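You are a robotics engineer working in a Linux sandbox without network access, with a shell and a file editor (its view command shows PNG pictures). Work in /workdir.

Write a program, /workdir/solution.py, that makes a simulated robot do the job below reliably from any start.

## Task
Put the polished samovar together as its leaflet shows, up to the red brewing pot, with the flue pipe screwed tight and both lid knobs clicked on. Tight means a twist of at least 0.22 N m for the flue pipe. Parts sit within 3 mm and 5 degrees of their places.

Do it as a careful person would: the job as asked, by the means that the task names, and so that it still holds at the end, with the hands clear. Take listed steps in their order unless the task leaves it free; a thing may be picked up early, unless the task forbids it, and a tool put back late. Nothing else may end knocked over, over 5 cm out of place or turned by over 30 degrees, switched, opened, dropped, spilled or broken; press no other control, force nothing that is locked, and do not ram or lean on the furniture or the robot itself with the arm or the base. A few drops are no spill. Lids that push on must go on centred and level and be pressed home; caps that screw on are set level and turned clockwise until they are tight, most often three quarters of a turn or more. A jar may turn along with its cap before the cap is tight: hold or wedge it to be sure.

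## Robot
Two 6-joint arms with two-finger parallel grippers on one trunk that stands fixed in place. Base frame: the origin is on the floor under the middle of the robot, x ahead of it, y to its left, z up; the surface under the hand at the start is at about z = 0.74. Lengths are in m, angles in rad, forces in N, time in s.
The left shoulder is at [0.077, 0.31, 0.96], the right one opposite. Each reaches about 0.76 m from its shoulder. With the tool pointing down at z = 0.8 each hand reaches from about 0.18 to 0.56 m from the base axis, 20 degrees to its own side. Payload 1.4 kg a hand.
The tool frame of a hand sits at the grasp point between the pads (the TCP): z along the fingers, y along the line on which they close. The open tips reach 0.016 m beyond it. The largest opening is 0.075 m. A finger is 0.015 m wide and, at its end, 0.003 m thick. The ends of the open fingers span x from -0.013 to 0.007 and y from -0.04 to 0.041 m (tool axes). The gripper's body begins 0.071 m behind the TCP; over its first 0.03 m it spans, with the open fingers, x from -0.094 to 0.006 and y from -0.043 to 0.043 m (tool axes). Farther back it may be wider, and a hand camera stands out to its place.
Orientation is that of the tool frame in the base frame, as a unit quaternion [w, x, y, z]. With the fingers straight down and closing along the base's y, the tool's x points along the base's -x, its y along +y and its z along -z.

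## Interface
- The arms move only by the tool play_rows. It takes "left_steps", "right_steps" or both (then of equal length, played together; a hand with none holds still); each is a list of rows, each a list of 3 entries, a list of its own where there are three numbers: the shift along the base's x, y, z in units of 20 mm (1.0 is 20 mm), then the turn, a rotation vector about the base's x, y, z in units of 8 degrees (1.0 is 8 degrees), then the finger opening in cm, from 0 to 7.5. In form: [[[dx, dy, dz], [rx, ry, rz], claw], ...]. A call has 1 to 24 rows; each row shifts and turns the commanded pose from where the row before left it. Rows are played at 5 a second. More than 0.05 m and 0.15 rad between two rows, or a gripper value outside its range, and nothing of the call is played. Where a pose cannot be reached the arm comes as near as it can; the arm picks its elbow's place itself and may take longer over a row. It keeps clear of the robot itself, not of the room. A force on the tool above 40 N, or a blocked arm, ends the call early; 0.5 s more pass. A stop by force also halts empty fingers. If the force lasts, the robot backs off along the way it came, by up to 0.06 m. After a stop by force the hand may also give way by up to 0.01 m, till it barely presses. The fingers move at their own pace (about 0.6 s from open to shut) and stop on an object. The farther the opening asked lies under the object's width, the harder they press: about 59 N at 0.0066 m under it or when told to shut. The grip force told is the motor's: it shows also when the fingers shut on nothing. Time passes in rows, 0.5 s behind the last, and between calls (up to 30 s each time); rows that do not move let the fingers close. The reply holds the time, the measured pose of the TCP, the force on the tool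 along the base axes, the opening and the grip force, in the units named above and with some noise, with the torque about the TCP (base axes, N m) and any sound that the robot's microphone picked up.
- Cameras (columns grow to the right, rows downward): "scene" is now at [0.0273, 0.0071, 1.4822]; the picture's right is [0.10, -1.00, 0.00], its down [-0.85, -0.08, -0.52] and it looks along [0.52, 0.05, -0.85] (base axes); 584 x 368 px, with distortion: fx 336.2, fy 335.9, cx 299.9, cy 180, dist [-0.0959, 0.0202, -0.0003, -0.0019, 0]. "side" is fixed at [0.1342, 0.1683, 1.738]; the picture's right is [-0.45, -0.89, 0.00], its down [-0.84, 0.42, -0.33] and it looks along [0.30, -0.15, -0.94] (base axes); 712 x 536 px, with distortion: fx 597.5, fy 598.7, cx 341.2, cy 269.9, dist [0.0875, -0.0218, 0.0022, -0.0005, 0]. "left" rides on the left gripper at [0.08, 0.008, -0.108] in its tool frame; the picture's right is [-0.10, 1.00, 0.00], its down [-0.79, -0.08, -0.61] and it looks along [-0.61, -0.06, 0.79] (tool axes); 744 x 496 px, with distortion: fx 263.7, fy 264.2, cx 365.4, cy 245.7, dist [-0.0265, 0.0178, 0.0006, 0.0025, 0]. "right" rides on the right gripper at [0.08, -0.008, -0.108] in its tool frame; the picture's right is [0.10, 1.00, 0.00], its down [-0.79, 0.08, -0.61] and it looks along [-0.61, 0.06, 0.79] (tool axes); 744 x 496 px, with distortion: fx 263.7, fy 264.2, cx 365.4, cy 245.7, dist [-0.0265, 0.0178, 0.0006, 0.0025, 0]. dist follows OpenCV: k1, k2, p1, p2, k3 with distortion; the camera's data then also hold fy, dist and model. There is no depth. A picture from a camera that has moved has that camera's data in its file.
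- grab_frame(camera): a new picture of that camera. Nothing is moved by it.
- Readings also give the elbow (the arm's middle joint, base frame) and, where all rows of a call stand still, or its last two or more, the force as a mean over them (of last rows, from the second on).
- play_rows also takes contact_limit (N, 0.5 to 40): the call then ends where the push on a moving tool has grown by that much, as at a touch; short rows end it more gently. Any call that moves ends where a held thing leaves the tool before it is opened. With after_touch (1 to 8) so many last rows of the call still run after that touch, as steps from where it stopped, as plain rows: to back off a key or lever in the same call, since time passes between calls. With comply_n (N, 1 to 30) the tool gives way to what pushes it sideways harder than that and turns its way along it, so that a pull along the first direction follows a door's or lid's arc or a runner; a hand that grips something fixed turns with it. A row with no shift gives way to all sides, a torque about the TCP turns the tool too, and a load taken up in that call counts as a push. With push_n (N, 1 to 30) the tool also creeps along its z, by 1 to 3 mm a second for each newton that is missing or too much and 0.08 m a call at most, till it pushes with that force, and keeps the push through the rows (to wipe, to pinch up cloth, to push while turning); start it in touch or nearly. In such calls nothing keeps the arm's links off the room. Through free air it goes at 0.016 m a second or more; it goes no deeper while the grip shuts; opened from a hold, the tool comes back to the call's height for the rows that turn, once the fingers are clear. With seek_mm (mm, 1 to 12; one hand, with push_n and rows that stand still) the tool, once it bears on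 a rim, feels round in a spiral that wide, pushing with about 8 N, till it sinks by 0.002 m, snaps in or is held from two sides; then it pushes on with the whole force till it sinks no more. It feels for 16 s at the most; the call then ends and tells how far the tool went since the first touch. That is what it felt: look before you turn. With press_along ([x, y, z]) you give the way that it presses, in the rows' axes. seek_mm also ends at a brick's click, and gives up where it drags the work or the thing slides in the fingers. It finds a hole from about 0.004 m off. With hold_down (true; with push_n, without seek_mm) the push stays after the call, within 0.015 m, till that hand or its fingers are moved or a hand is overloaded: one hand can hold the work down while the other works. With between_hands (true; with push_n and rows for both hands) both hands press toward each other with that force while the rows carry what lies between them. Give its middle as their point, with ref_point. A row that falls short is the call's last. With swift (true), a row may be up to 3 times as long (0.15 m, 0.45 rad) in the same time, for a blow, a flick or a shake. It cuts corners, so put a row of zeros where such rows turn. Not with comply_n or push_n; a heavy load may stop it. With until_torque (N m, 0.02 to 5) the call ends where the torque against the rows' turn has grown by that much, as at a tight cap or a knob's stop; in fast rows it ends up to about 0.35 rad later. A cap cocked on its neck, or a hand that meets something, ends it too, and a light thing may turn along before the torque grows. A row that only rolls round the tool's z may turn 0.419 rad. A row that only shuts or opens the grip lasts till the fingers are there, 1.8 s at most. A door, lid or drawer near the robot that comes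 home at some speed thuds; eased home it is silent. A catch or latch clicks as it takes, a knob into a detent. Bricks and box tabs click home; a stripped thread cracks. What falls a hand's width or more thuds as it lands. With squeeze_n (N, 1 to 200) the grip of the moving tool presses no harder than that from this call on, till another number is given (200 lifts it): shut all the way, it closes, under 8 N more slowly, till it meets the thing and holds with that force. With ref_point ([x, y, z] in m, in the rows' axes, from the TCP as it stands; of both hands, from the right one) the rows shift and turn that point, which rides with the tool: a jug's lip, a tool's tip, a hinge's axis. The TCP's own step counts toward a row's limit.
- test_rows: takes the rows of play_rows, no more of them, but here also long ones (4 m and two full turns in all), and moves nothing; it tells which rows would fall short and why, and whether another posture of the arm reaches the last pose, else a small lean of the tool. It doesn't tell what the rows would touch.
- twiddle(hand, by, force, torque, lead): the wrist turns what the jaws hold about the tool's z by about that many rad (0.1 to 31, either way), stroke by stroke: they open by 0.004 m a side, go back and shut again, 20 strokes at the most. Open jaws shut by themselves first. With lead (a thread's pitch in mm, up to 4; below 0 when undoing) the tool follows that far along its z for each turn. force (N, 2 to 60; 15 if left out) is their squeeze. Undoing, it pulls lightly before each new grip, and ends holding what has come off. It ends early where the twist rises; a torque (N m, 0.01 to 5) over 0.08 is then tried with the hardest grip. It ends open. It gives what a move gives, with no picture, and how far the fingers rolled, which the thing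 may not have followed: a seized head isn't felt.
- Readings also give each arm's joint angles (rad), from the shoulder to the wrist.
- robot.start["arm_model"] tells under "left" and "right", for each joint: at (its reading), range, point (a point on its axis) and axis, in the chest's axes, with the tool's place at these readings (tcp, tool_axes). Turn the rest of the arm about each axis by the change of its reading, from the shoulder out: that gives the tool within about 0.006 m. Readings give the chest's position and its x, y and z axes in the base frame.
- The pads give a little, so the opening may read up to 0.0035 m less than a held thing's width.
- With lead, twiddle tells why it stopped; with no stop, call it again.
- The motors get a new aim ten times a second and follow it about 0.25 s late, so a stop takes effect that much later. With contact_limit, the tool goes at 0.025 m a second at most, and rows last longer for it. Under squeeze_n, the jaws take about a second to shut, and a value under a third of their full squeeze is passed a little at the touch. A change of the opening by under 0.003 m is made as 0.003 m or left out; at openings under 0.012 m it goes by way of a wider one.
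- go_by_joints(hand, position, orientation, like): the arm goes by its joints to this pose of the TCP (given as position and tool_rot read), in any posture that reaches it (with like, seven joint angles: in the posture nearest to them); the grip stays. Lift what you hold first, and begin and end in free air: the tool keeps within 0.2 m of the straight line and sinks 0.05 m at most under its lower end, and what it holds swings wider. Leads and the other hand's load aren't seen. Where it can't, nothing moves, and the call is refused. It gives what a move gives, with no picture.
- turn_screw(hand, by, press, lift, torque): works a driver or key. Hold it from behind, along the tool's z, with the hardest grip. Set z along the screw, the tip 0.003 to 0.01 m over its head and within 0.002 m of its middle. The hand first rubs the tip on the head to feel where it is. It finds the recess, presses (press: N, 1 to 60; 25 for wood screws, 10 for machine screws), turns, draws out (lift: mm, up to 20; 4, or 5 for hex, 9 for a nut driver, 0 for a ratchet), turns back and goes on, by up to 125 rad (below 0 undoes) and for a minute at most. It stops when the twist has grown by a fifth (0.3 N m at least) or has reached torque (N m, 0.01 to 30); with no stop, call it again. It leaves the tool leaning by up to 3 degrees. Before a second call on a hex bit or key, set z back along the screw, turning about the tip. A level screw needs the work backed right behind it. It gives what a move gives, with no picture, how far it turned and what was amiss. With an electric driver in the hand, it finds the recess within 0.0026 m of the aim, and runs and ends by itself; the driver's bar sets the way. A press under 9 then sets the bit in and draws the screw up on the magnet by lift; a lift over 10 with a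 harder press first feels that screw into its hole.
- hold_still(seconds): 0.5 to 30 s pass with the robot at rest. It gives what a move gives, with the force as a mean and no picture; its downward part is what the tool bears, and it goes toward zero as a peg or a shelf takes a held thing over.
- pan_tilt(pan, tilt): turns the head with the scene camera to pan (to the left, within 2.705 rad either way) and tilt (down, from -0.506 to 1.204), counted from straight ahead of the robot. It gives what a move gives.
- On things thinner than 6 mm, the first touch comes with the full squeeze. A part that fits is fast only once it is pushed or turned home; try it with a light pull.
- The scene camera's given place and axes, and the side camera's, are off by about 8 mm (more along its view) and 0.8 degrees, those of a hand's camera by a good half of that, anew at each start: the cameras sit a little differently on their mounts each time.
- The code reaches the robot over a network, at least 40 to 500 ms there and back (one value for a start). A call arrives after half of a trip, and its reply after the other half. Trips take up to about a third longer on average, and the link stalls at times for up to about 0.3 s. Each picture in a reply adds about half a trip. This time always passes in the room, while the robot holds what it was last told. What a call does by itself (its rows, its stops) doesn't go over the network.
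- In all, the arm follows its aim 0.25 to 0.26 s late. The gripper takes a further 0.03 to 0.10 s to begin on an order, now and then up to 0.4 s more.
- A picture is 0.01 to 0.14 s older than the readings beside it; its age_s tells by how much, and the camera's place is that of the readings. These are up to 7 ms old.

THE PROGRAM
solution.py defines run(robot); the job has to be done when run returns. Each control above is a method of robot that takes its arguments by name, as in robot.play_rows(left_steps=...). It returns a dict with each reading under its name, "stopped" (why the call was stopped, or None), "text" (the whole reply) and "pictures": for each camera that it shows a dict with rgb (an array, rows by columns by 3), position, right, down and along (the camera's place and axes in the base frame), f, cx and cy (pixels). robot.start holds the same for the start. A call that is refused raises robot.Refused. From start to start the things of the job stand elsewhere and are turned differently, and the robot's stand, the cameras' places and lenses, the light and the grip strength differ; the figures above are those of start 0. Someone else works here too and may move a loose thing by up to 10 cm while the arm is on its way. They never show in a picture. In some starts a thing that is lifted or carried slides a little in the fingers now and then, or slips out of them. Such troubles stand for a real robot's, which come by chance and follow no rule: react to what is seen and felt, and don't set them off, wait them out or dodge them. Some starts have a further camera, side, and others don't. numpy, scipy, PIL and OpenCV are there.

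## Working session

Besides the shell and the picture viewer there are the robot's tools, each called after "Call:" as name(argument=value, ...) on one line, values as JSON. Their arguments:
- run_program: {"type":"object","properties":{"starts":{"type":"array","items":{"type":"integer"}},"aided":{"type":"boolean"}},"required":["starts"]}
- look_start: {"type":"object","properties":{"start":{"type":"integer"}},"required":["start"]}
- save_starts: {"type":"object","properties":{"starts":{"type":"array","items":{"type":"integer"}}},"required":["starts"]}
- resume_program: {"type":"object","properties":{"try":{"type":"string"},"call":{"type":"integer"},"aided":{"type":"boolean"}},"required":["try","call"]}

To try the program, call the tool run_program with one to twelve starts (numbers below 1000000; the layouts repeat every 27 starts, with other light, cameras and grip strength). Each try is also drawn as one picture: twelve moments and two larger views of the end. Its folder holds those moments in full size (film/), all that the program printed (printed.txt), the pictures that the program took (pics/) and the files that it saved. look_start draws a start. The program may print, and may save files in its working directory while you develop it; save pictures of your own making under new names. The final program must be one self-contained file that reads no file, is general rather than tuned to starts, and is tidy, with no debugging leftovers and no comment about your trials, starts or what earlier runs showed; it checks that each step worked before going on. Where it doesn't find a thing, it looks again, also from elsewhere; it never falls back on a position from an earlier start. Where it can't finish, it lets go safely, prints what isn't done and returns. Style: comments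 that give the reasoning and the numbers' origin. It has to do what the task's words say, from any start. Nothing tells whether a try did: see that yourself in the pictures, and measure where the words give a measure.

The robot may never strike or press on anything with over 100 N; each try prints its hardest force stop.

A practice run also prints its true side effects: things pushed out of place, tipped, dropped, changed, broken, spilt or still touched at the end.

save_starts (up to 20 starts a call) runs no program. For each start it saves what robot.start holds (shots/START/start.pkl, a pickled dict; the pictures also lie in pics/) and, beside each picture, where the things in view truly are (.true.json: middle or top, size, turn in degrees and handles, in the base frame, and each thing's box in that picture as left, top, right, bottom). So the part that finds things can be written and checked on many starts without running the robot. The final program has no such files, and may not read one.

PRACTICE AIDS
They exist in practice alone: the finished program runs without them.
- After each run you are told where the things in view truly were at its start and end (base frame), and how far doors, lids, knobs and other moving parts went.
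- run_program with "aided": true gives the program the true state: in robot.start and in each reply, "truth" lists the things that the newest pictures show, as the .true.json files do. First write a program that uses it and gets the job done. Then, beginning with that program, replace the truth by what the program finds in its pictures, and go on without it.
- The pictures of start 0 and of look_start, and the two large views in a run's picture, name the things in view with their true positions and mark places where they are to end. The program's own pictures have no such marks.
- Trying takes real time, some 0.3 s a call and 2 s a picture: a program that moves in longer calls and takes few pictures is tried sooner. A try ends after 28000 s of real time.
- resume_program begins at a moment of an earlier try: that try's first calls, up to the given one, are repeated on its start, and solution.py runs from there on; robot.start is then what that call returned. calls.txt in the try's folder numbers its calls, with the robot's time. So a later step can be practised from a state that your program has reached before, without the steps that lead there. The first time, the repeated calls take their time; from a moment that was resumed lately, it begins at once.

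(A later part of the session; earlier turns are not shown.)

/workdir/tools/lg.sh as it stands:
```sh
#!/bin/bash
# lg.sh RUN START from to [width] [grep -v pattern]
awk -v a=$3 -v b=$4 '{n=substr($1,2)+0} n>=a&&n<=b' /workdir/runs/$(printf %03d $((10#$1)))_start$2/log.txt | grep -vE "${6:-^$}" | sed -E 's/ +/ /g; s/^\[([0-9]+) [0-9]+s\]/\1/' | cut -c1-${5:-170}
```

Call:
run_program(starts=[4,22,7,11,15,25,2,17], aided=true)

```text
start 4: the program ran to its end; ended at 1024 s after 699 calls; force stops 0; side effects: none; picture: runs/051_start4/film.png
truly, at the start (base frame, m): samovar foot middle [0.453, -0.009, 0.776], turned -92.0 degrees; vent ring middle [0.312, -0.005, 0.752], turned 21.0 degrees; samovar urn middle [0.45, 0.284, 0.796], turned -156.0 degrees; tap key middle [0.555, 0.013, 0.767], turned -128.0 degrees; samovar handle middle [0.565, -0.223, 0.757], turned -93.0 degrees; samovar handle middle [0.562, -0.283, 0.757], turned -93.0 degrees; samovar lid middle [0.427, -0.156, 0.753], turned -80.0 degrees; samovar crown middle [0.295, -0.094, 0.754], turned 77.0 degrees; red brewing pot middle [0.268, -0.258, 0.769], turned 138.0 degrees; brewing pot lid middle [0.477, -0.323, 0.754], turned -145.0 degrees; flue pipe middle [0.442, 0.105, 0.757], turned 3.0 degrees; lid knob middle [0.281, 0.181, 0.749], turned -43.0 degrees; lid knob middle [0.606, -0.053, 0.749], turned -31.0 degrees; polishing holder middle [0.565, -0.222, 0.753], turned -93.0 degrees
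truly, at the end (base frame, m): samovar foot middle [0.331, 0.013, 0.776], turned -118.0 degrees; vent ring middle [0.33, 0.012, 0.782], turned 39.0 degrees; samovar urn middle [0.305, -0.002, 0.843], turned -61.0 degrees; tap key middle [0.555, 0.013, 0.767], turned -128.0 degrees; samovar handle middle [0.565, -0.223, 0.757], turned -93.0 degrees; samovar handle middle [0.562, -0.283, 0.757], turned -93.0 degrees; samovar lid middle [0.427, -0.156, 0.753], turned -80.0 degrees; samovar crown middle [0.374, -0.384, 0.754], turned 46.0 degrees; red brewing pot middle [0.268, -0.258, 0.769], turned 138.0 degrees; brewing pot lid middle [0.477, -0.323, 0.754], turned -145.0 degrees; flue pipe middle [0.331, 0.013, 0.866], turned -11.0 degrees; lid knob middle [0.281, 0.181, 0.749], turned -43.0 degrees; lid knob middle [0.606, -0.053, 0.749], turned -31.0 degrees; large gear middle [0.315, 0.605, 0.764], turned -90.0 degrees; gear cover middle [0.425, 0.57, 0.754], turned -90.0 degrees
urn-foot -3 pipe 107 cpu 59 ['34:the vent ring is not where it was seen', "askew -14.0/['-14']", '468:the urn had turned on the foot', "askew 24.3/['25']", '568:the urn had turned on the foot', "askew 8.8/['9']"]

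start 22: the program ran to its end; ended at 990 s after 510 calls; force stops 0; side effects: none; picture: runs/051_start22/film.png
truly, at the start (base frame, m): samovar foot middle [0.507, 0.097, 0.776], turned 45.0 degrees; vent ring middle [0.281, 0.335, 0.752], turned -84.0 degrees; samovar urn middle [0.429, 0.312, 0.796], turned -93.0 degrees; tap key middle [0.467, -0.289, 0.767], turned -164.0 degrees; samovar handle middle [0.554, -0.117, 0.757], turned -88.0 degrees; samovar handle middle [0.556, -0.177, 0.757], turned -88.0 degrees; samovar lid middle [0.44, -0.065, 0.753], turned -90.0 degrees; samovar crown middle [0.279, -0.087, 0.754], turned 179.0 degrees; red brewing pot middle [0.293, -0.199, 0.769], turned 28.0 degrees; brewing pot lid middle [0.303, -0.005, 0.754], turned 161.0 degrees; flue pipe middle [0.586, 0.274, 0.757], turned -89.0 degrees; lid knob middle [0.343, 0.181, 0.749], turned 102.0 degrees; lid knob middle [0.33, 0.09, 0.749], turned 6.0 degrees; polishing holder middle [0.554, -0.116, 0.753], turned -88.0 degrees
truly, at the end (base frame, m): samovar foot middle [0.344, 0.041, 0.776], turned 21.0 degrees; vent ring middle [0.343, 0.041, 0.782], turned -136.0 degrees; samovar urn middle [0.324, 0.018, 0.843], turned -38.0 degrees; tap key middle [0.467, -0.289, 0.767], turned -164.0 degrees; samovar handle middle [0.554, -0.117, 0.757], turned -88.0 degrees; samovar handle middle [0.556, -0.177, 0.757], turned -88.0 degrees; samovar lid middle [0.423, -0.123, 0.753], turned -91.0 degrees; samovar crown middle [0.279, -0.087, 0.754], turned 179.0 degrees; red brewing pot middle [0.293, -0.199, 0.769], turned 28.0 degrees; brewing pot lid middle [0.354, 0.447, 0.754], turned -110.0 degrees; flue pipe middle [0.344, 0.041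, 0.866], turned -33.0 degrees; lid knob middle [0.343, 0.181, 0.749], turned 102.0 degrees; lid knob middle [0.381, -0.252, 0.749], turned -53.0 degrees; large gear middle [0.315, 0.705, 0.764], turned -90.0 degrees; gear cover middle [0.425, 0.67, 0.754], turned -90.0 degrees
urn-foot 1 pipe -54 cpu 51 ["askew -7.4/['-7']", '468:the urn had turned on the foot', "askew 0.8/['1']"]

start 7: the program ran to its end; ended at 1390 s after 760 calls; force stops 1, the hardest at 40 N; side effects: none; picture: runs/051_start7/film.png
truly, at the start (base frame, m): samovar foot middle [0.498, 0.124, 0.776], turned 86.0 degrees; vent ring middle [0.583, 0.382, 0.752], turned 4.0 degrees; samovar urn middle [0.424, 0.389, 0.796], turned -9.0 degrees; tap key middle [0.296, 0.202, 0.767], turned 127.0 degrees; samovar handle middle [0.579, -0.059, 0.757], turned -92.0 degrees; samovar handle middle [0.577, -0.119, 0.757], turned -92.0 degrees; samovar lid middle [0.44, -0.015, 0.753], turned -90.0 degrees; samovar crown middle [0.321, 0.029, 0.754], turned -126.0 degrees; red brewing pot middle [0.394, -0.137, 0.769], turned 0.0 degrees; brewing pot lid middle [0.283, -0.228, 0.754], turned 140.0 degrees; flue pipe middle [0.61, 0.29, 0.757], turned 74.0 degrees; lid knob middle [0.359, 0.115, 0.749], turned 24.0 degrees; lid knob middle [0.323, -0.044, 0.749], turned -18.0 degrees; large gear middle [0.315, 0.755, 0.764], turned -90.0 degrees; gear cover middle [0.425, 0.72, 0.754], turned -90.0 degrees; paddle beater middle [0.555, 0.65, 0.809], turned -90.0 degrees
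truly, at the end (base frame, m): samovar foot middle [0.306, 0.074, 0.776], turned 28.0 degrees; vent ring middle [0.306, 0.074, 0.782], turned -108.0 degrees; samovar urn middle [0.276, 0.072, 0.843], turned -84.0 degrees; tap key middle [0.296, 0.202, 0.767], turned 127.0 degrees; samovar handle middle [0.579, -0.059, 0.757], turned -92.0 degrees; samovar handle middle [0.577, -0.119, 0.757], turned -92.0 degrees; samovar lid middle [0.302, 0.313, 0.753], turned 180.0 degrees; samovar crown middle [0.287, 0.527, 0.754], turned -35.0 degrees; red brewing pot middle [0.394, -0.137, 0.769], turned 0.0 degrees; brewing pot lid middle [0.283, -0.228, 0.754], turned 140.0 degrees; flue pipe middle [0.306, 0.074, 0.866], turned 14.0 degrees; lid knob middle [0.375, 0.22, 0.749], turned 53.0 degrees; lid knob middle [0.323, -0.044, 0.749], turned -18.0 degrees; large gear middle [0.315, 0.755, 0.764], turned -90.0 degrees; gear cover middle [0.425, 0.72, 0.754], turned -90.0 degrees
urn-foot 8 pipe -14 cpu 75 ["askew 28.4/['29']", '535:the urn had turned on the foot', "askew 7.1/['7']", '613:the urn had turned on the foot', '636:stopped in row 2 (left hand): the force on t', "askew 25.6/['25']"]

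start 11: the program ran to its end; ended at 828 s after 583 calls; force stops 0; side effects: none; picture: runs/051_start11/film.png
truly, at the start (base frame, m): samovar foot middle [0.468, 0.195, 0.776], turned 44.0 degrees; vent ring middle [0.621, 0.105, 0.752], turned -8.0 degrees; samovar urn middle [0.529, 0.435, 0.796], turned -163.0 degrees; tap key middle [0.657, 0.037, 0.767], turned -49.0 degrees; samovar handle middle [0.623, -0.1, 0.757], turned -82.0 degrees; samovar handle middle [0.632, -0.16, 0.757], turned -82.0 degrees; samovar lid middle [0.49, -0.147, 0.753], turned -90.0 degrees; samovar crown middle [0.323, 0.208, 0.754], turned -38.0 degrees; red brewing pot middle [0.366, -0.17, 0.769], turned 88.0 degrees; brewing pot lid middle [0.381, 0.022, 0.754], turned 49.0 degrees; flue pipe middle [0.633, 0.227, 0.757], turned 50.0 degrees; lid knob middle [0.529, 0.083, 0.749], turned 118.0 degrees; lid knob middle [0.32, 0.044, 0.749], turned -41.0 degrees
truly, at the end (base frame, m): samovar foot middle [0.351, 0.028, 0.776], turned 14.0 degrees; vent ring middle [0.35, 0.028, 0.782], turned -7.0 degrees; samovar urn middle [0.328, 0.008, 0.843], turned -48.0 degrees; tap key middle [0.657, 0.037, 0.767], turned -49.0 degrees; samovar handle middle [0.623, -0.1, 0.757], turned -82.0 degrees; samovar handle middle [0.632, -0.16, 0.757], turned -82.0 degrees; samovar lid middle [0.49, -0.147, 0.753], turned -90.0 degrees; samovar crown middle [0.323, 0.208, 0.754], turned -38.0 degrees; red brewing pot middle [0.366, -0.17, 0.769], turned 88.0 degrees; brewing pot lid middle [0.332, 0.487, 0.754], turned 109.0 degrees; flue pipe middle [0.351, 0.028, 0.866], turned -57.0 degrees; lid knob middle [0.529, 0.083, 0.749], turned 118.0 degrees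; lid knob middle [0.39, -0.295, 0.749], turned -101.0 degrees; large gear middle [0.365, 0.705, 0.764], turned -90.0 degrees; gear cover middle [0.475, 0.67, 0.754], turned -90.0 degrees
urn-foot -2 pipe -71 cpu 53 ["askew -5.5/['-6']", '467:the hand cannot reach there', "askew -5.5/['-6']", '550:the urn had turned on the foot', "askew -1.7/['-2']"]

start 15: the program ran to its end; ended at 285 s after 167 calls; force stops 0; side effects: none; picture: runs/051_start15/film.png
truly, at the start (base frame, m): samovar foot middle [0.492, 0.221, 0.776], turned -84.0 degrees; vent ring middle [0.352, 0.363, 0.752], turned -68.0 degrees; samovar urn middle [0.534, 0.485, 0.796], turned 138.0 degrees; tap key middle [0.331, 0.225, 0.767], turned 98.0 degrees; samovar handle middle [0.6, 0.011, 0.757], turned -74.0 degrees; samovar handle middle [0.617, -0.046, 0.757], turned -74.0 degrees; samovar lid middle [0.449, 0.016, 0.753], turned 169.0 degrees; samovar crown middle [0.486, -0.184, 0.754], turned -140.0 degrees; red brewing pot middle [0.36, -0.123, 0.769], turned 5.0 degrees; brewing pot lid middle [0.599, -0.19, 0.754], turned -114.0 degrees; flue pipe middle [0.643, 0.256, 0.757], turned 113.0 degrees; lid knob middle [0.38, 0.268, 0.749], turned -16.0 degrees; lid knob middle [0.632, 0.16, 0.749], turned 31.0 degrees; polishing holder middle [0.6, 0.012, 0.753], turned -74.0 degrees
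truly, at the end (base frame, m): samovar foot middle [0.348, 0.028, 0.776], turned -131.0 degrees; vent ring middle [0.333, 0.297, 0.752], turned -67.0 degrees; samovar urn middle [0.534, 0.485, 0.796], turned 138.0 degrees; tap key middle [0.331, 0.225, 0.767], turned 98.0 degrees; samovar handle middle [0.6, 0.011, 0.757], turned -74.0 degrees; samovar handle middle [0.617, -0.046, 0.757], turned -74.0 degrees; samovar lid middle [0.349, 0.481, 0.753], turned -119.0 degrees; samovar crown middle [0.486, -0.184, 0.754], turned -140.0 degrees; red brewing pot middle [0.36, -0.123, 0.769], turned 5.0 degrees; brewing pot lid middle [0.599, -0.19, 0.754], turned -114.0 degrees; flue pipe middle [0.643, 0.256, 0.757], turned 113.0 degrees; lid knob middle [0.38, 0.268, 0.749], turned -16.0 degrees; lid knob middle [0.632, 0.16, 0.749], turned 31.0 degrees; large gear middle [0.365, 0.805, 0.764], turned -90.0 degrees
urn-foot 29 pipe 244 cpu 35 ['106:the vent ring has been moved', '119:the vent ring is not where it was seen', '130:no hand can get at the vent ring', '133:no hand can get at the vent ring', '136:no hand can get at the vent ring', '139:no hand can get at the vent ring']

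start 25: the program ran to its end; ended at 756 s after 505 calls; force stops 0; side effects: none; picture: runs/051_start25/film.png
truly, at the start (base frame, m): samovar foot middle [0.492, 0.136, 0.776], turned -89.0 degrees; vent ring middle [0.337, 0.347, 0.752], turned 113.0 degrees; samovar urn middle [0.509, 0.339, 0.796], turned 12.0 degrees; tap key middle [0.658, 0.281, 0.767], turned 127.0 degrees; samovar handle middle [0.619, -0.08, 0.757], turned -101.0 degrees; samovar handle middle [0.607, -0.139, 0.757], turned -101.0 degrees; samovar lid middle [0.454, -0.003, 0.753], turned -91.0 degrees; samovar crown middle [0.337, 0.053, 0.754], turned -76.0 degrees; red brewing pot middle [0.394, -0.16, 0.769], turned -107.0 degrees; brewing pot lid middle [0.638, 0.169, 0.754], turned 134.0 degrees; flue pipe middle [0.297, 0.252, 0.757], turned -11.0 degrees; lid knob middle [0.388, 0.189, 0.749], turned 63.0 degrees; lid knob middle [0.316, 0.165, 0.749], turned 98.0 degrees; polishing holder middle [0.619, -0.08, 0.753], turned -101.0 degrees
truly, at the end (base frame, m): samovar foot middle [0.351, 0.032, 0.776], turned -111.0 degrees; vent ring middle [0.351, 0.032, 0.782], turned 126.0 degrees; samovar urn middle [0.329, 0.014, 0.843], turned -50.0 degrees; tap key middle [0.658, 0.281, 0.767], turned 127.0 degrees; samovar handle middle [0.619, -0.08, 0.757], turned -101.0 degrees; samovar handle middle [0.607, -0.139, 0.757], turned -101.0 degrees; samovar lid middle [0.379, 0.457, 0.753], turned -30.0 degrees; samovar crown middle [0.488, -0.241, 0.754], turned -136.0 degrees; red brewing pot middle [0.394, -0.16, 0.769], turned -107.0 degrees; brewing pot lid middle [0.638, 0.169, 0.754], turned 134.0 degrees; flue pipe middle [0.351,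 0.032, 0.866], turned 16.0 degrees; lid knob middle [0.388, 0.189, 0.749], turned 63.0 degrees; lid knob middle [0.316, 0.165, 0.749], turned 98.0 degrees; large gear middle [0.365, 0.755, 0.764], turned -90.0 degrees
urn-foot 1 pipe 127 cpu 46 ["askew -10.0/['-10']", '461:the urn had turned on the foot', "askew 1.0/['1']"]

start 2: the program ran to its end; ended at 966 s after 593 calls; force stops 0; side effects: none; picture: runs/051_start2/film.png
truly, at the start (base frame, m): samovar foot middle [0.458, 0.075, 0.776], turned -159.0 degrees; vent ring middle [0.616, 0.136, 0.752], turned 127.0 degrees; samovar urn middle [0.415, 0.338, 0.796], turned -75.0 degrees; tap key middle [0.666, 0.05, 0.767], turned 163.0 degrees; samovar handle middle [0.628, -0.144, 0.757], turned -97.0 degrees; samovar handle middle [0.62, -0.203, 0.757], turned -97.0 degrees; samovar lid middle [0.494, -0.148, 0.753], turned -92.0 degrees; samovar crown middle [0.311, -0.011, 0.754], turned -118.0 degrees; red brewing pot middle [0.344, -0.146, 0.769], turned -59.0 degrees; brewing pot lid middle [0.41, -0.255, 0.754], turned 90.0 degrees; flue pipe middle [0.626, 0.308, 0.757], turned -10.0 degrees; lid knob middle [0.606, 0.035, 0.749], turned -149.0 degrees; lid knob middle [0.336, 0.179, 0.749], turned -113.0 degrees; polishing holder middle [0.628, -0.143, 0.753], turned -97.0 degrees
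truly, at the end (base frame, m): samovar foot middle [0.331, 0.02, 0.776], turned -173.0 degrees; vent ring middle [0.33, 0.02, 0.782], turned 89.0 degrees; samovar urn middle [0.304, 0.006, 0.843], turned -60.0 degrees; tap key middle [0.666, 0.05, 0.767], turned 163.0 degrees; samovar handle middle [0.628, -0.144, 0.757], turned -97.0 degrees; samovar handle middle [0.62, -0.203, 0.757], turned -97.0 degrees; samovar lid middle [0.529, -0.11, 0.753], turned -92.0 degrees; samovar crown middle [0.324, 0.456, 0.754], turned 1.0 degrees; red brewing pot middle [0.344, -0.146, 0.769], turned -59.0 degrees; brewing pot lid middle [0.41, -0.255, 0.754], turned 90.0 degrees; flue pipe middle [0.331, 0.02, 0.866], turned -126.0 degrees; lid knob middle [0.606, 0.035, 0.749], turned -149.0 degrees; lid knob middle [0.336, 0.179, 0.749], turned -113.0 degrees; large gear middle [0.365, 0.705, 0.764], turned -90.0 degrees
urn-foot -7 pipe 47 cpu 56 ['16:the lid is not where it was seen', "askew -6.9/['-7']", '424:the hand cannot reach there', "askew -8.1/['-7']", '494:the urn had turned on the foot', "askew -7.1/['-8']"]

start 17: the program ran to its end; ended at 1141 s after 654 calls; force stops 1, the hardest at 40 N; side effects: none; picture: runs/051_start17/film.png
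truly, at the start (base frame, m): samovar foot middle [0.481, 0.158, 0.776], turned -76.0 degrees; vent ring middle [0.238, 0.313, 0.752], turned 18.0 degrees; samovar urn middle [0.45, 0.482, 0.796], turned 75.0 degrees; tap key middle [0.61, 0.187, 0.767], turned 94.0 degrees; samovar handle middle [0.555, -0.036, 0.757], turned -104.0 degrees; samovar handle middle [0.541, -0.095, 0.757], turned -104.0 degrees; samovar lid middle [0.412, -0.005, 0.753], turned -90.0 degrees; samovar crown middle [0.266, -0.012, 0.754], turned 108.0 degrees; red brewing pot middle [0.335, -0.183, 0.769], turned -134.0 degrees; brewing pot lid middle [0.628, -0.19, 0.754], turned -79.0 degrees; flue pipe middle [0.337, 0.161, 0.757], turned -53.0 degrees; lid knob middle [0.383, 0.319, 0.749], turned -115.0 degrees; lid knob middle [0.583, 0.232, 0.749], turned 2.0 degrees; polishing holder middle [0.556, -0.036, 0.753], turned -104.0 degrees
truly, at the end (base frame, m): samovar foot middle [0.334, 0.014, 0.776], turned -129.0 degrees; vent ring middle [0.333, 0.015, 0.782], turned 30.0 degrees; samovar urn middle [0.309, -0.003, 0.843], turned -52.0 degrees; tap key middle [0.61, 0.187, 0.767], turned 94.0 degrees; samovar handle middle [0.555, -0.036, 0.757], turned -104.0 degrees; samovar handle middle [0.541, -0.095, 0.757], turned -104.0 degrees; samovar lid middle [0.301, 0.575, 0.753], turned -1.0 degrees; samovar crown middle [0.443, -0.237, 0.754], turned 49.0 degrees; red brewing pot middle [0.335, -0.183, 0.769], turned -134.0 degrees; brewing pot lid middle [0.628, -0.19, 0.754], turned -79.0 degrees; flue pipe middle [0.334, 0.014, 0.866], turned 130.0 degrees; lid knob middle [0.383, 0.319, 0.749], turned -115.0 degrees; lid knob middle [0.583, 0.232, 0.749], turned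 2.0 degrees; large gear middle [0.315, 0.755, 0.764], turned -90.0 degrees; gear cover middle [0.425, 0.72, 0.754], turned -90.0 degrees
urn-foot 17 pipe 259 cpu 70 ["askew 17.6/['18']", '438:the hand cannot reach there', "askew 18.7/['18']", '511:the urn had turned on the foot', '528:stopped in row 3 (left hand): the force on t', '542:the flue pipe is not where it was seen']
```

```bash
cd /workdir && export OMP_NUM_THREADS=1; sh tools/lg.sh 51 15 95 170 200 | head -70
```

```text
95 glide l err [ 0.2 -1.5 2.6] z 741.1 [-0.3, -1.8, -5.4] 
96 bear 3 z 740.2 [0.8, -0.3, 3.9]
99 opening 35.0 width 35.2 0.1
100 glide l err [-1.3 0.5 -1.7] z 843.5 [1.2, -1.5, -2.9] 
102 look lr pot69 hold73 pot58 hold79 | foot q71 d0.4,0.7 [354.9 29.8 740.1] t0.1 true [348. 28.] [740. 812.] t0 y-131.0
102 === STATE 1ring cpu 19
103 look s urn36 foot79 pot73 pipe48 key67 crow70 cap80
103 MOVE ring left cost 0.6 tilt 12 w 54 from [358.9 365.6] to [354.8 29.8 770.1]
103 way r 1 [-1.3 -0.1 1.8 1.2 -0. -0. ]
104 way l 2 [ 0.2 0.3 2.2 0.4 -0. -0. ]
106 look l urn75 lid74 key64 ring0 knob76 | ring q0 d0.0,0.0 [358.7 365.6 740. ] t0.2 true [333. 297.] [740. 764.] t0 y-67.0
106 PRINT Trying again: the vent ring has been moved
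108 opening 75.0 width 75.0 0.0
109 glide l err [-0.1 -0.2 0.1] z 864.2 [-1.0, -0.3, -1.9] 
110 look s urn67 hold75 foot78 pot73 pipe55 lid80 key66 crow68 hand61 hand59 cap81 knob82 knob81
110 way l 1 [ 1.3 -0.1 1.8 1.2 0. 0. ]
112 look s urn71 hold76 foot78 pot72 pipe55 lid75 key67 crow69 hand61 hand59 cap81 knob83 knob81 ring1 | FIND ring [339.7 300.6 752. ]
112 TRUNK [ 1. 1.3 -1.2 -0. 0. 0.1]
112 VIEW ring left d 0.20 el 50 apart [] cpu 0.0
112 way l 1 [ 0.4 0.3 2.2 0.5 -0. -0. ]
114 look l lid79 urn74 | TURN ring lead 47.4 yaw 153 t5 true [333. 297.] [740. 764.] t0 y-67.0
114 VIEW ring right d 0.20 el 50 apart [75] cpu 0.0
114 way l 1 [ 1.3 -0.1 1.8 1.2 0. 0. ]
115 way r 1 [ 1.2 1.1 1.2 -0.1 0.2 -1.3]
118 look r key60 urn64 | TURN ring NOFIT lead 47.4 yaw 153 t5 true [333. 297.] [740. 764.] t0 y-67.0 | ring q27 d0.0,0.0 [342.7 297.2 732.7] t5.0 true [333. 297.] [740. 764.] t0 y-67.0
119 look r key62 urn64 lid73 knob69 | FIND ring [339.2 300.1 752. ]
119 PRINT Trying again: the vent ring is not where it was seen
121 glide r err [-0.4 0.4 -2.6] z 880.6 [1.4, 4.3, -0.8] 
122 look s urn70 hold75 foot71 pot33 pipe57 lid74 crow68 hand62 hand59 cap80 knob82 knob81 | pot q34 d0.0,0.0 [ 367. -121.1 740.4] t0.2 true [ 360. -123.] [740. 798.] t0 y5.0
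122 VIEW ring left d 0.20 el 50 apart [] cpu 0.0
122 way r 1 [-1.3 -0.1 1.8 1.2 -0. -0. ]
124 way l 1 [ 0.4 0.3 2.2 0.5 -0. -0. ]
126 look l lid78 urn74 | TURN ring lead 53.1 yaw 169 t6 true [333. 297.] [740. 764.] t0 y-67.0
126 VIEW ring right d 0.20 el 50 apart [75] cpu 0.0
126 way l 1 [ 1.3 -0.1 1.8 1.2 0. 0. ]
127 way r 1 [ 1.2 1.1 1.2 -0.1 0.2 -1.2]
130 look r key60 urn65 | TURN ring NOFIT lead 53.1 yaw 169 t6 true [333. 297.] [740. 764.] t0 y-67.0 | ring q52 d10.5,6.7 [338.8 304.9 734.1] t4.0 true [333. 297.] [740. 764.] t0 y-67.0
130 PRINT Trying again: no hand can get at the vent ring
132 glide r err [ 0. -0.3 -3.7] z 877.6 [1.7, 4.5, -0.9] 
133 look s urn70 hold75 foot71 pot33 pipe57 lid73 crow69 hand62 hand59 cap81 knob82 knob81 | pot q33 d0.0,0.0 [ 366.7 -120.7 740.4] t0.2 true [ 360. -123.] [740. 798.] t0 y5.0
133 PRINT Trying again: no hand can get at the vent ring
135 glide r err [ 0.1 1.2 -0.6] z 910.5 [1.4, 3.4, -1.6] 
136 look s urn70 hold76 foot76 pot57 pipe57 lid75 key61 crow68 hand61 hand58 cap81 knob83 knob81
136 PRINT Trying again: no hand can get at the vent ring
138 glide r err [-0.2 1.2 0.3] z 944.3 [0.3, 2.0, -1.1] 
139 look s urn70 hold75 foot78 pot73 pipe57 lid75 key67 crow69 hand62 hand58 cap81 knob83 knob81
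139 PRINT Trying again: no hand can get at the vent ring
141 glide r err [-0.3 0.9 0.4] z 978.3 [0.8, 4.0, -0.7] 
142 look s urn70 hold75 foot77 pot74 pipe55 lid75 key67 crow69 ring59 hand62 hand58 cap81 knob83 knob81
142 PRINT Trying again: no hand can get at the vent ring
144 glide r err [-1.1 0. -0.4] z 1011.3 [-0.1, 3.2, 0.1] 
145 look s urn70 hold75 foot78 pot73 pipe57 lid75 key64 crow68 ring60 hand62 hand59 cap81 knob83 knob81
145 PRINT Trying again: no hand can get at the vent ring
145 Traceback (most recent call last):
145 PRINT Giving up: too many setbacks. Not fitted: the lid, the urn, the brewing pot, the crown, the vent ring, the flue pipe, the brewing pot lid, the tap key, the lid knob, the lid knob, the handle
147 TEXT right hand out of reach, approached as far as the arm can: row 3 (row 3: the arm would meet the robot's body; short by 0.007 m and 0.0 rad)
147 TEXT right joints allow a turn about the tool's z of: [3.142, 0.0]
150 TEXT right hand out of reach, approached as far as the arm can: row 2 (row 2: the arm would meet the robot's body; short by 0.009 m and 0.017 rad)
153 TEXT right hand out of reach, approached as far as the arm can: row 2 (row 2: the arm would meet the robot's body; short by 0.009 m and 0.017 rad)
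156 TEXT right hand out of reach, approached as far as the arm can: row 2 (row 2: the arm would meet the robot's body; short by 0.007 m and 0.0 rad)
159 TEXT right hand out of reach, approached as far as the arm can: row 2 (row 2: the arm would meet the robot's body; short by 0.01 m and 0.017 rad)
162 TEXT right hand out of reach, approached as far as the arm can: row 2 (row 2: the arm would meet the robot's body; short by 0.009 m and 0.017 rad)
165 TEXT right hand out of reach, approached as far as the arm can: row 2 (row 2: the arm would meet the robot's body; short by 0.01 m and 0.017 rad)
167 VERDICT urn-foot 29 pipe 244 ['106:the vent ring has been moved', '119:the vent ring is not where it was seen', '130:no hand can get at the vent ring', '133:no hand can get at the vent ring', '136
```

View /workdir/runs/051_start15/film.png

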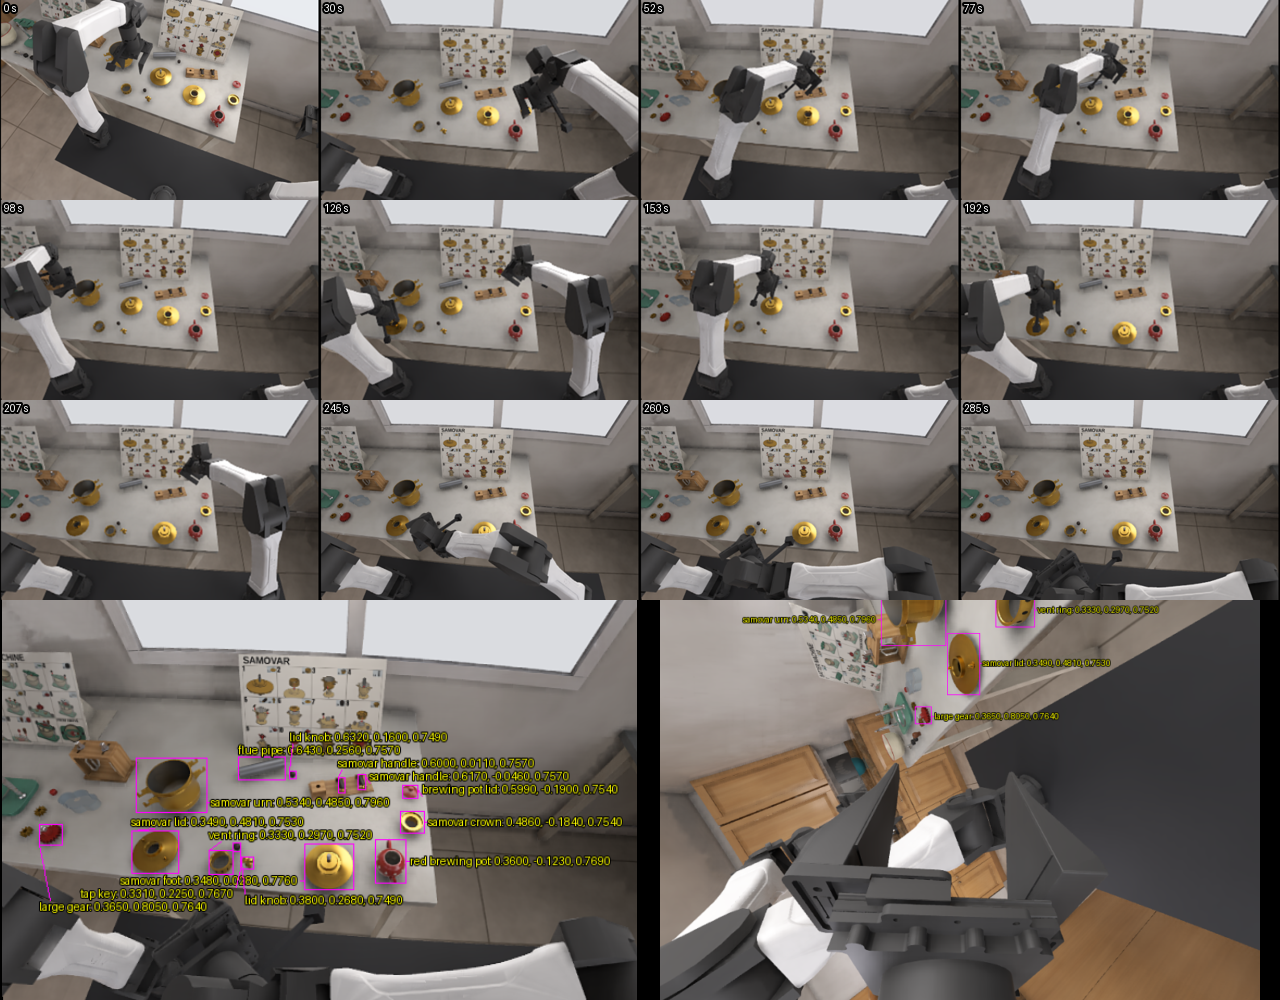

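```bash
cd /workdir && cat src/l_survey.py src/j_eyes.py
```

```text
# ----------------------------------------------------------------------------
# Getting to know where everything is
# ----------------------------------------------------------------------------

class Stuck(Exception):
    """The job cannot be finished."""


class Survey(Hands):
    def __init__(self, robot):
        super().__init__(robot)
        # Large things come first: what they explain in a picture cannot be taken for a small one.
        for kind in (LEAFLET, LID, FOOT, URN, POT, HOLDER, CROWN, RING, PIPE, CAP, KEY, KNOB, KNOB):
            Thing(self.world, kind)
        for x in FORKS:
            fork = pose(rot_x(np.pi / 2), np.array([x, 0, 16.6]) * MM)
            self.world.reset(Thing(self.world, HANDLE), self.the(HOLDER), fork, spread(0.7, 1))
        robot.pan_tilt(pan=0.08, tilt=0.95)  # takes in the table from the trunk to the top of the leaflet

    def the(self, kind):
        return next(thing for thing in self.world.things if thing.kind is kind)

    def go_and_see(self, thing, T, slant, seen_from):
        """Takes a hand to a new view of `thing` at T, and adds it to the places `seen_from`. Gives that hand, if any."""
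        tallest = max((min(2 * other.shape.radius, 0.14) for other in self.missing()), default=0)
        arm, tool = viewpoint([arm for arm in self.arms if not arm.held], thing, T, slant, seen_from,
                              lowest=TABLE_Z + tallest + 50 * MM)
        if arm:
            self.travel(arm, tool)
            seen_from.append(arm.camera.pose()[:3, 3])
        return arm

    def find_all(self, guess=lambda picture, thing: None):
        """Finds what is missing: from the head, then from the hands round its last place and behind the urn,
        then all over the table. `guess` may find it elsewhere than on the table."""
        for arm in self.arms:
            if not arm.held:
                self.park(arm)
        overview = self.eyes.search()
        for arm in self.arms:
            # Till its camera has seen the parts, a hand may be centimetres from where it is read to be.
            if self.world.doubt(None, arm)[3:].max() > 2 * DEG and self.the(URN).found + self.the(FOOT).found:
                self.travel(arm, arm.frames_at(arm.mirrored(OVERLOOK))[-1])
                self.eyes.search(arm)
        for thing in self.missing():
            seen_from, lying = [], thing.kind.ways_to_lie(thing.kind.rests[0])[0]
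            places = [] if thing.first_place is None else [thing.pose(), thing.kind.at_rest(thing.pose())] * 2
            places += [trial.pose for merit, trial in overview.finds(thing)[:2] if merit > 1.4]
            if self.the(URN).found:  # it is tall enough to hide another part from the head
                eye, rim = overview.picture.told[:3, 3], apply(self.the(URN).pose(), 0.11 * EZ)
                places += 2 * [shifted(lying, on_level(eye, np.array([rim - eye]), TABLE_Z)[0] * [1, 1, 0])]
            all_over = [shifted(lying, [x, y, 0]) for y in (-0.2, 0.1, 0.4) for x in (0.25, 0.55)]
            for slant, T in [*itertools.product([45], places), *itertools.product([15, 45], all_over)]:
                if not thing.found and (arm := self.go_and_see(thing, T, slant * DEG, seen_from)):
                    guess(self.eyes.search(arm).picture, thing)
                    del seen_from[:-2]
            if not thing.found:
                raise Stuck(f"{thing} cannot be found")
        self.world.clutter = overview.clutter()
        self.world.table_edges = self.world.table_edges or list(overview.table_edges())

    def examine(self, thing):
        """Sees from close by that `thing` is there, which way round it lies and, if it has strayed, whether it lies flat."""
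        poll, seen_from = Poll(thing, thing.mix_ups()), []
        enough = 2.5 if thing.kind in (FOOT, LID) else 8  # about half the lead that a good view gives
        slant = (66 if thing.kind is FOOT else 40) * DEG  # the foot's pads show only from low down
        if thing.strayed:
            self.world.loosen(thing, spread(4, 6), pose(at=thing.middle()))
        for view in range(4):
            if (poll.lead < enough or thing.strayed and view < 2) and (
                    arm := self.go_and_see(thing, thing.pose(), slant, seen_from)):
                pictures = self.eyes.views([arm], but=[thing])
                quality = FITS if poll.count(pictures) else self.eyes.track(pictures, thing, thing)
                # Any two grey lines can pass for the pipe's sides, but they give neither of its ends a lead.
                unproven = view == 3 and poll.lead <= (enough / 2 if thing.kind is PIPE else 0)
                if unproven or quality is not None and quality < CHANCE:
                    thing.false_places.append(thing.middle())
                    thing.set_found(False, maybe_hidden=thing.parent is not None)
                    self.eyes.search(arm)
                    raise Setback(f"{thing} is not where it was seen")
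        if thing.strayed and (np.abs(change_between(thing.pose(), thing.kind.at_rest(thing.pose()))) < spread(2.5, 5)).all():
            self.rests(thing)
        thing.examined, thing.strayed = True, False


# ----------------------------------------------------------------------------
# Looking
# ----------------------------------------------------------------------------

GONE = 0.2  # the quality of fit under which a thing is surely not there


class Eyes:
    def __init__(self, robot, world):
        self.robot, self.world = robot, world
        self.head = Body(world, None, pose())
        self.head_camera = Body(world, self.head, pose(), spread((8, 8, 14), 0.8))
        for arm in world.arms:
            self.see_fingers(arm, Picture(robot.start["pictures"][arm.side], arm.camera))

    def see_fingers(self, arm, picture):
        """The fingers show how the camera sits on its mount."""
        for finger in arm.fingers.values():
            self.world.sight([picture], finger)

    def picture(self, arm=None):
        """A new picture from a hand, or from the head."""
        def grab(name, camera):
            return Picture(self.robot.grab_frame(camera=name)["pictures"][name], camera)

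        if not arm:
            picture = grab("scene", self.head_camera)
            self.head.local = picture.told
            return picture
        # A picture is a little older than the place told with it, so the arm has to be at rest.
        for attempt in range(4):
            if attempt:
                arm.take_in(self.robot.hold_still(seconds=0.5))
            picture = grab(arm.side, arm.camera)
            off = change_between(arm.reading @ arm.mount, picture.told)
            if length(off[:3]) < 2.5 * MM:
                arm.mount = nudged(arm.mount, 0.05 * off)  # single readings are rounded; their mean is not
                break
        arm.read_pose(picture.told @ inverse(arm.mount))
        arm.renew_play()
        if not arm.held:
            self.see_fingers(arm, picture)
        return picture

    def take_stock(self, picture, enough=99, but=(), within=FAR):
        """Places the camera by the things that show best, till `enough` of them fit. Gives up those that
        are not where they were."""
        world, eye, qualities = self.world, picture.camera.pose()[:3, 3], {}
        for thing in sorted(world.things, key=lambda t: length(t.middle() - eye) / np.sqrt(t.shape.radius)):
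            # The leaflet's drawings are known too roughly to go by, and so is the pipe till its ends are told apart.
            rough = thing.kind is LEAFLET or thing.kind is PIPE and not thing.examined
            if (enough and thing.found and thing not in but and not rough
                    and isinstance(thing.root(), Thing) and length(thing.middle() - eye) < within
                    and (quality := world.sight([picture], thing)) is not None):
                qualities[thing] = quality
                enough -= quality > FITS
        for thing in world.things:
            group = thing.group()
            best = max(qualities.get(each, 0) for each in group)
            if (thing.found and not (thing.seat and thing.parent) and best < FITS and group[0] in qualities
                    and world.in_plain_view(picture, group[0])
                    and (self.track([picture], group[0], thing) or 0) < FITS and best < GONE):
                thing.set_found(False, maybe_hidden=True)

    def glance(self):
        """Takes stock from the head. Its view is always the same, so its errors would add up in the filter."""
        before = self.world.state()
        self.take_stock(self.picture())
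        self.world.restore(before)

    def track(self, pictures, seen, moved):
        """Fits the thing `seen`, allowing that `moved` has been pushed a little or has slid in the fingers."""
        def guess():
            if isinstance(moved.parent, Linkage):
                self.world.loosen(moved, spread((3, 0.7, 5), (2, 5, 2)), moved.parent.pose() @ pose(at=PAD))
            elif moved.parent:
                self.world.loosen(moved, spread(3, 5))
            else:
                self.world.loosen(moved, spread((5, 5, 0.1), (0.1, 0.1, 8)), pose(at=moved.pose()[:3, 3]))
            return 0.12 if isinstance(moved.parent, Thing) else 0.05  # by so much it has to fit better
        return self.world.sight(pictures, seen, [lambda: 0, guess])

    def views(self, arms, but):
        """New pictures from these hands, each placed by two things other than those in `but`."""
        pictures = [self.picture(arm) for arm in arms]
        for picture in pictures:
            self.take_stock(picture, 2, but)
        return pictures

    def look(self, arms, thing, under=None):
        """Fits `thing`, and the part `under` it, to new pictures from these hands. Gives them, and the thing's quality."""
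        pictures = self.views(arms, but=[thing, under])
        if under:
            self.track(pictures, under, under.root())
        quality = self.track(pictures, thing.group()[0], thing)
        if thing.kind is POT:  # its round body fits at any turn, and a fit catches its spout only from 3 degrees off
            Poll(thing, spins(51, 5, first=-25)).count(pictures, to_beat=10)
        return pictures, quality

    def check(self, arms, thing, under=None):
        """Looks, and gives `thing` up if it is not there."""
        pictures, quality = self.look(arms, thing, under)
        if quality is not None and quality < CHANCE:
            thing.set_found(False, maybe_hidden=isinstance(thing.parent, Thing))
            raise Setback(f"{thing} is not where it should be")
        return pictures

    def search(self, arm=None):
        """Takes a picture, and looks in it for all that is missing."""
        self.take_stock(picture := self.picture(arm))
        for thing in self.world.things:
            if thing.maybe_hidden:
                thing.set_found(True)
                if not (self.world.in_plain_view(picture, largest := thing.group()[0])
                        and (self.world.sight([picture], largest) or 0) > FITS):
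                    thing.set_found(False, maybe_hidden=True)
        if not arm:
            self.world.sight([picture], self.world.trunk)
        search = Search(self.world, picture)
        for thing in self.world.things:
            if not thing.found and (thing.parent is None or thing.parent.found):
                search.find(thing)
        return search


class Poll:
    """Tells which way round a thing lies. Each of `turns`, a change of its pose, is tried in each
    view, and the evidence adds up. `lead` is by how many edge points the best is ahead."""

    def __init__(self, thing, turns, seen=None):
        self.thing, self.world, self.turns = thing, thing.world, np.array(turns)
        self.seen = seen or thing.group()[0]
        self.votes, self.lead = np.zeros(len(turns)), 0.0

    def guess(self, by):
        self.world.turn(self.thing, by)
        if self.thing.kind.fold < TURNS:
            self.world.loosen(self.thing, spread(0.5, (0, 0, 8)))
        elif len(self.turns) > 1:  # a fit with its ends mixed up has left it some millimetres off
            self.world.loosen(self.thing, spread((4.5, 4.5, 1), (1.5, 1.5, 5)), pose(at=self.thing.middle()))
        return 0

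    def count(self, pictures, to_beat=0.0):
        """Whether the thing fits these pictures in some way. Takes the best way, if its lead is over `to_beat`."""
        seen = self.seen
        trials = [trial for by in self.turns for trial in self.world.trials(pictures, seen, [lambda: self.guess(by)])]
        if len(trials) < len(self.turns) or max(trial.quality for trial in trials) < FITS:
            return False
        self.votes += [trial.evidence for trial in trials]
        best = self.votes.argmax()
        same, near = seen.kind.alike(trials[best].pose), (14 if seen.kind.fold < TURNS else 45) * DEG
        rivals = [all(length(change_between(T, trial.pose)[3:]) > near for T in same) for trial in trials]
        self.lead = self.votes[best] - self.votes[rivals].max(initial=0)
        if self.lead > to_beat and trials[best].quality > FITS:
            self.world.restore(trials[best].state)
            self.turns = inverse(self.turns[best]) @ self.turns
        return True
```

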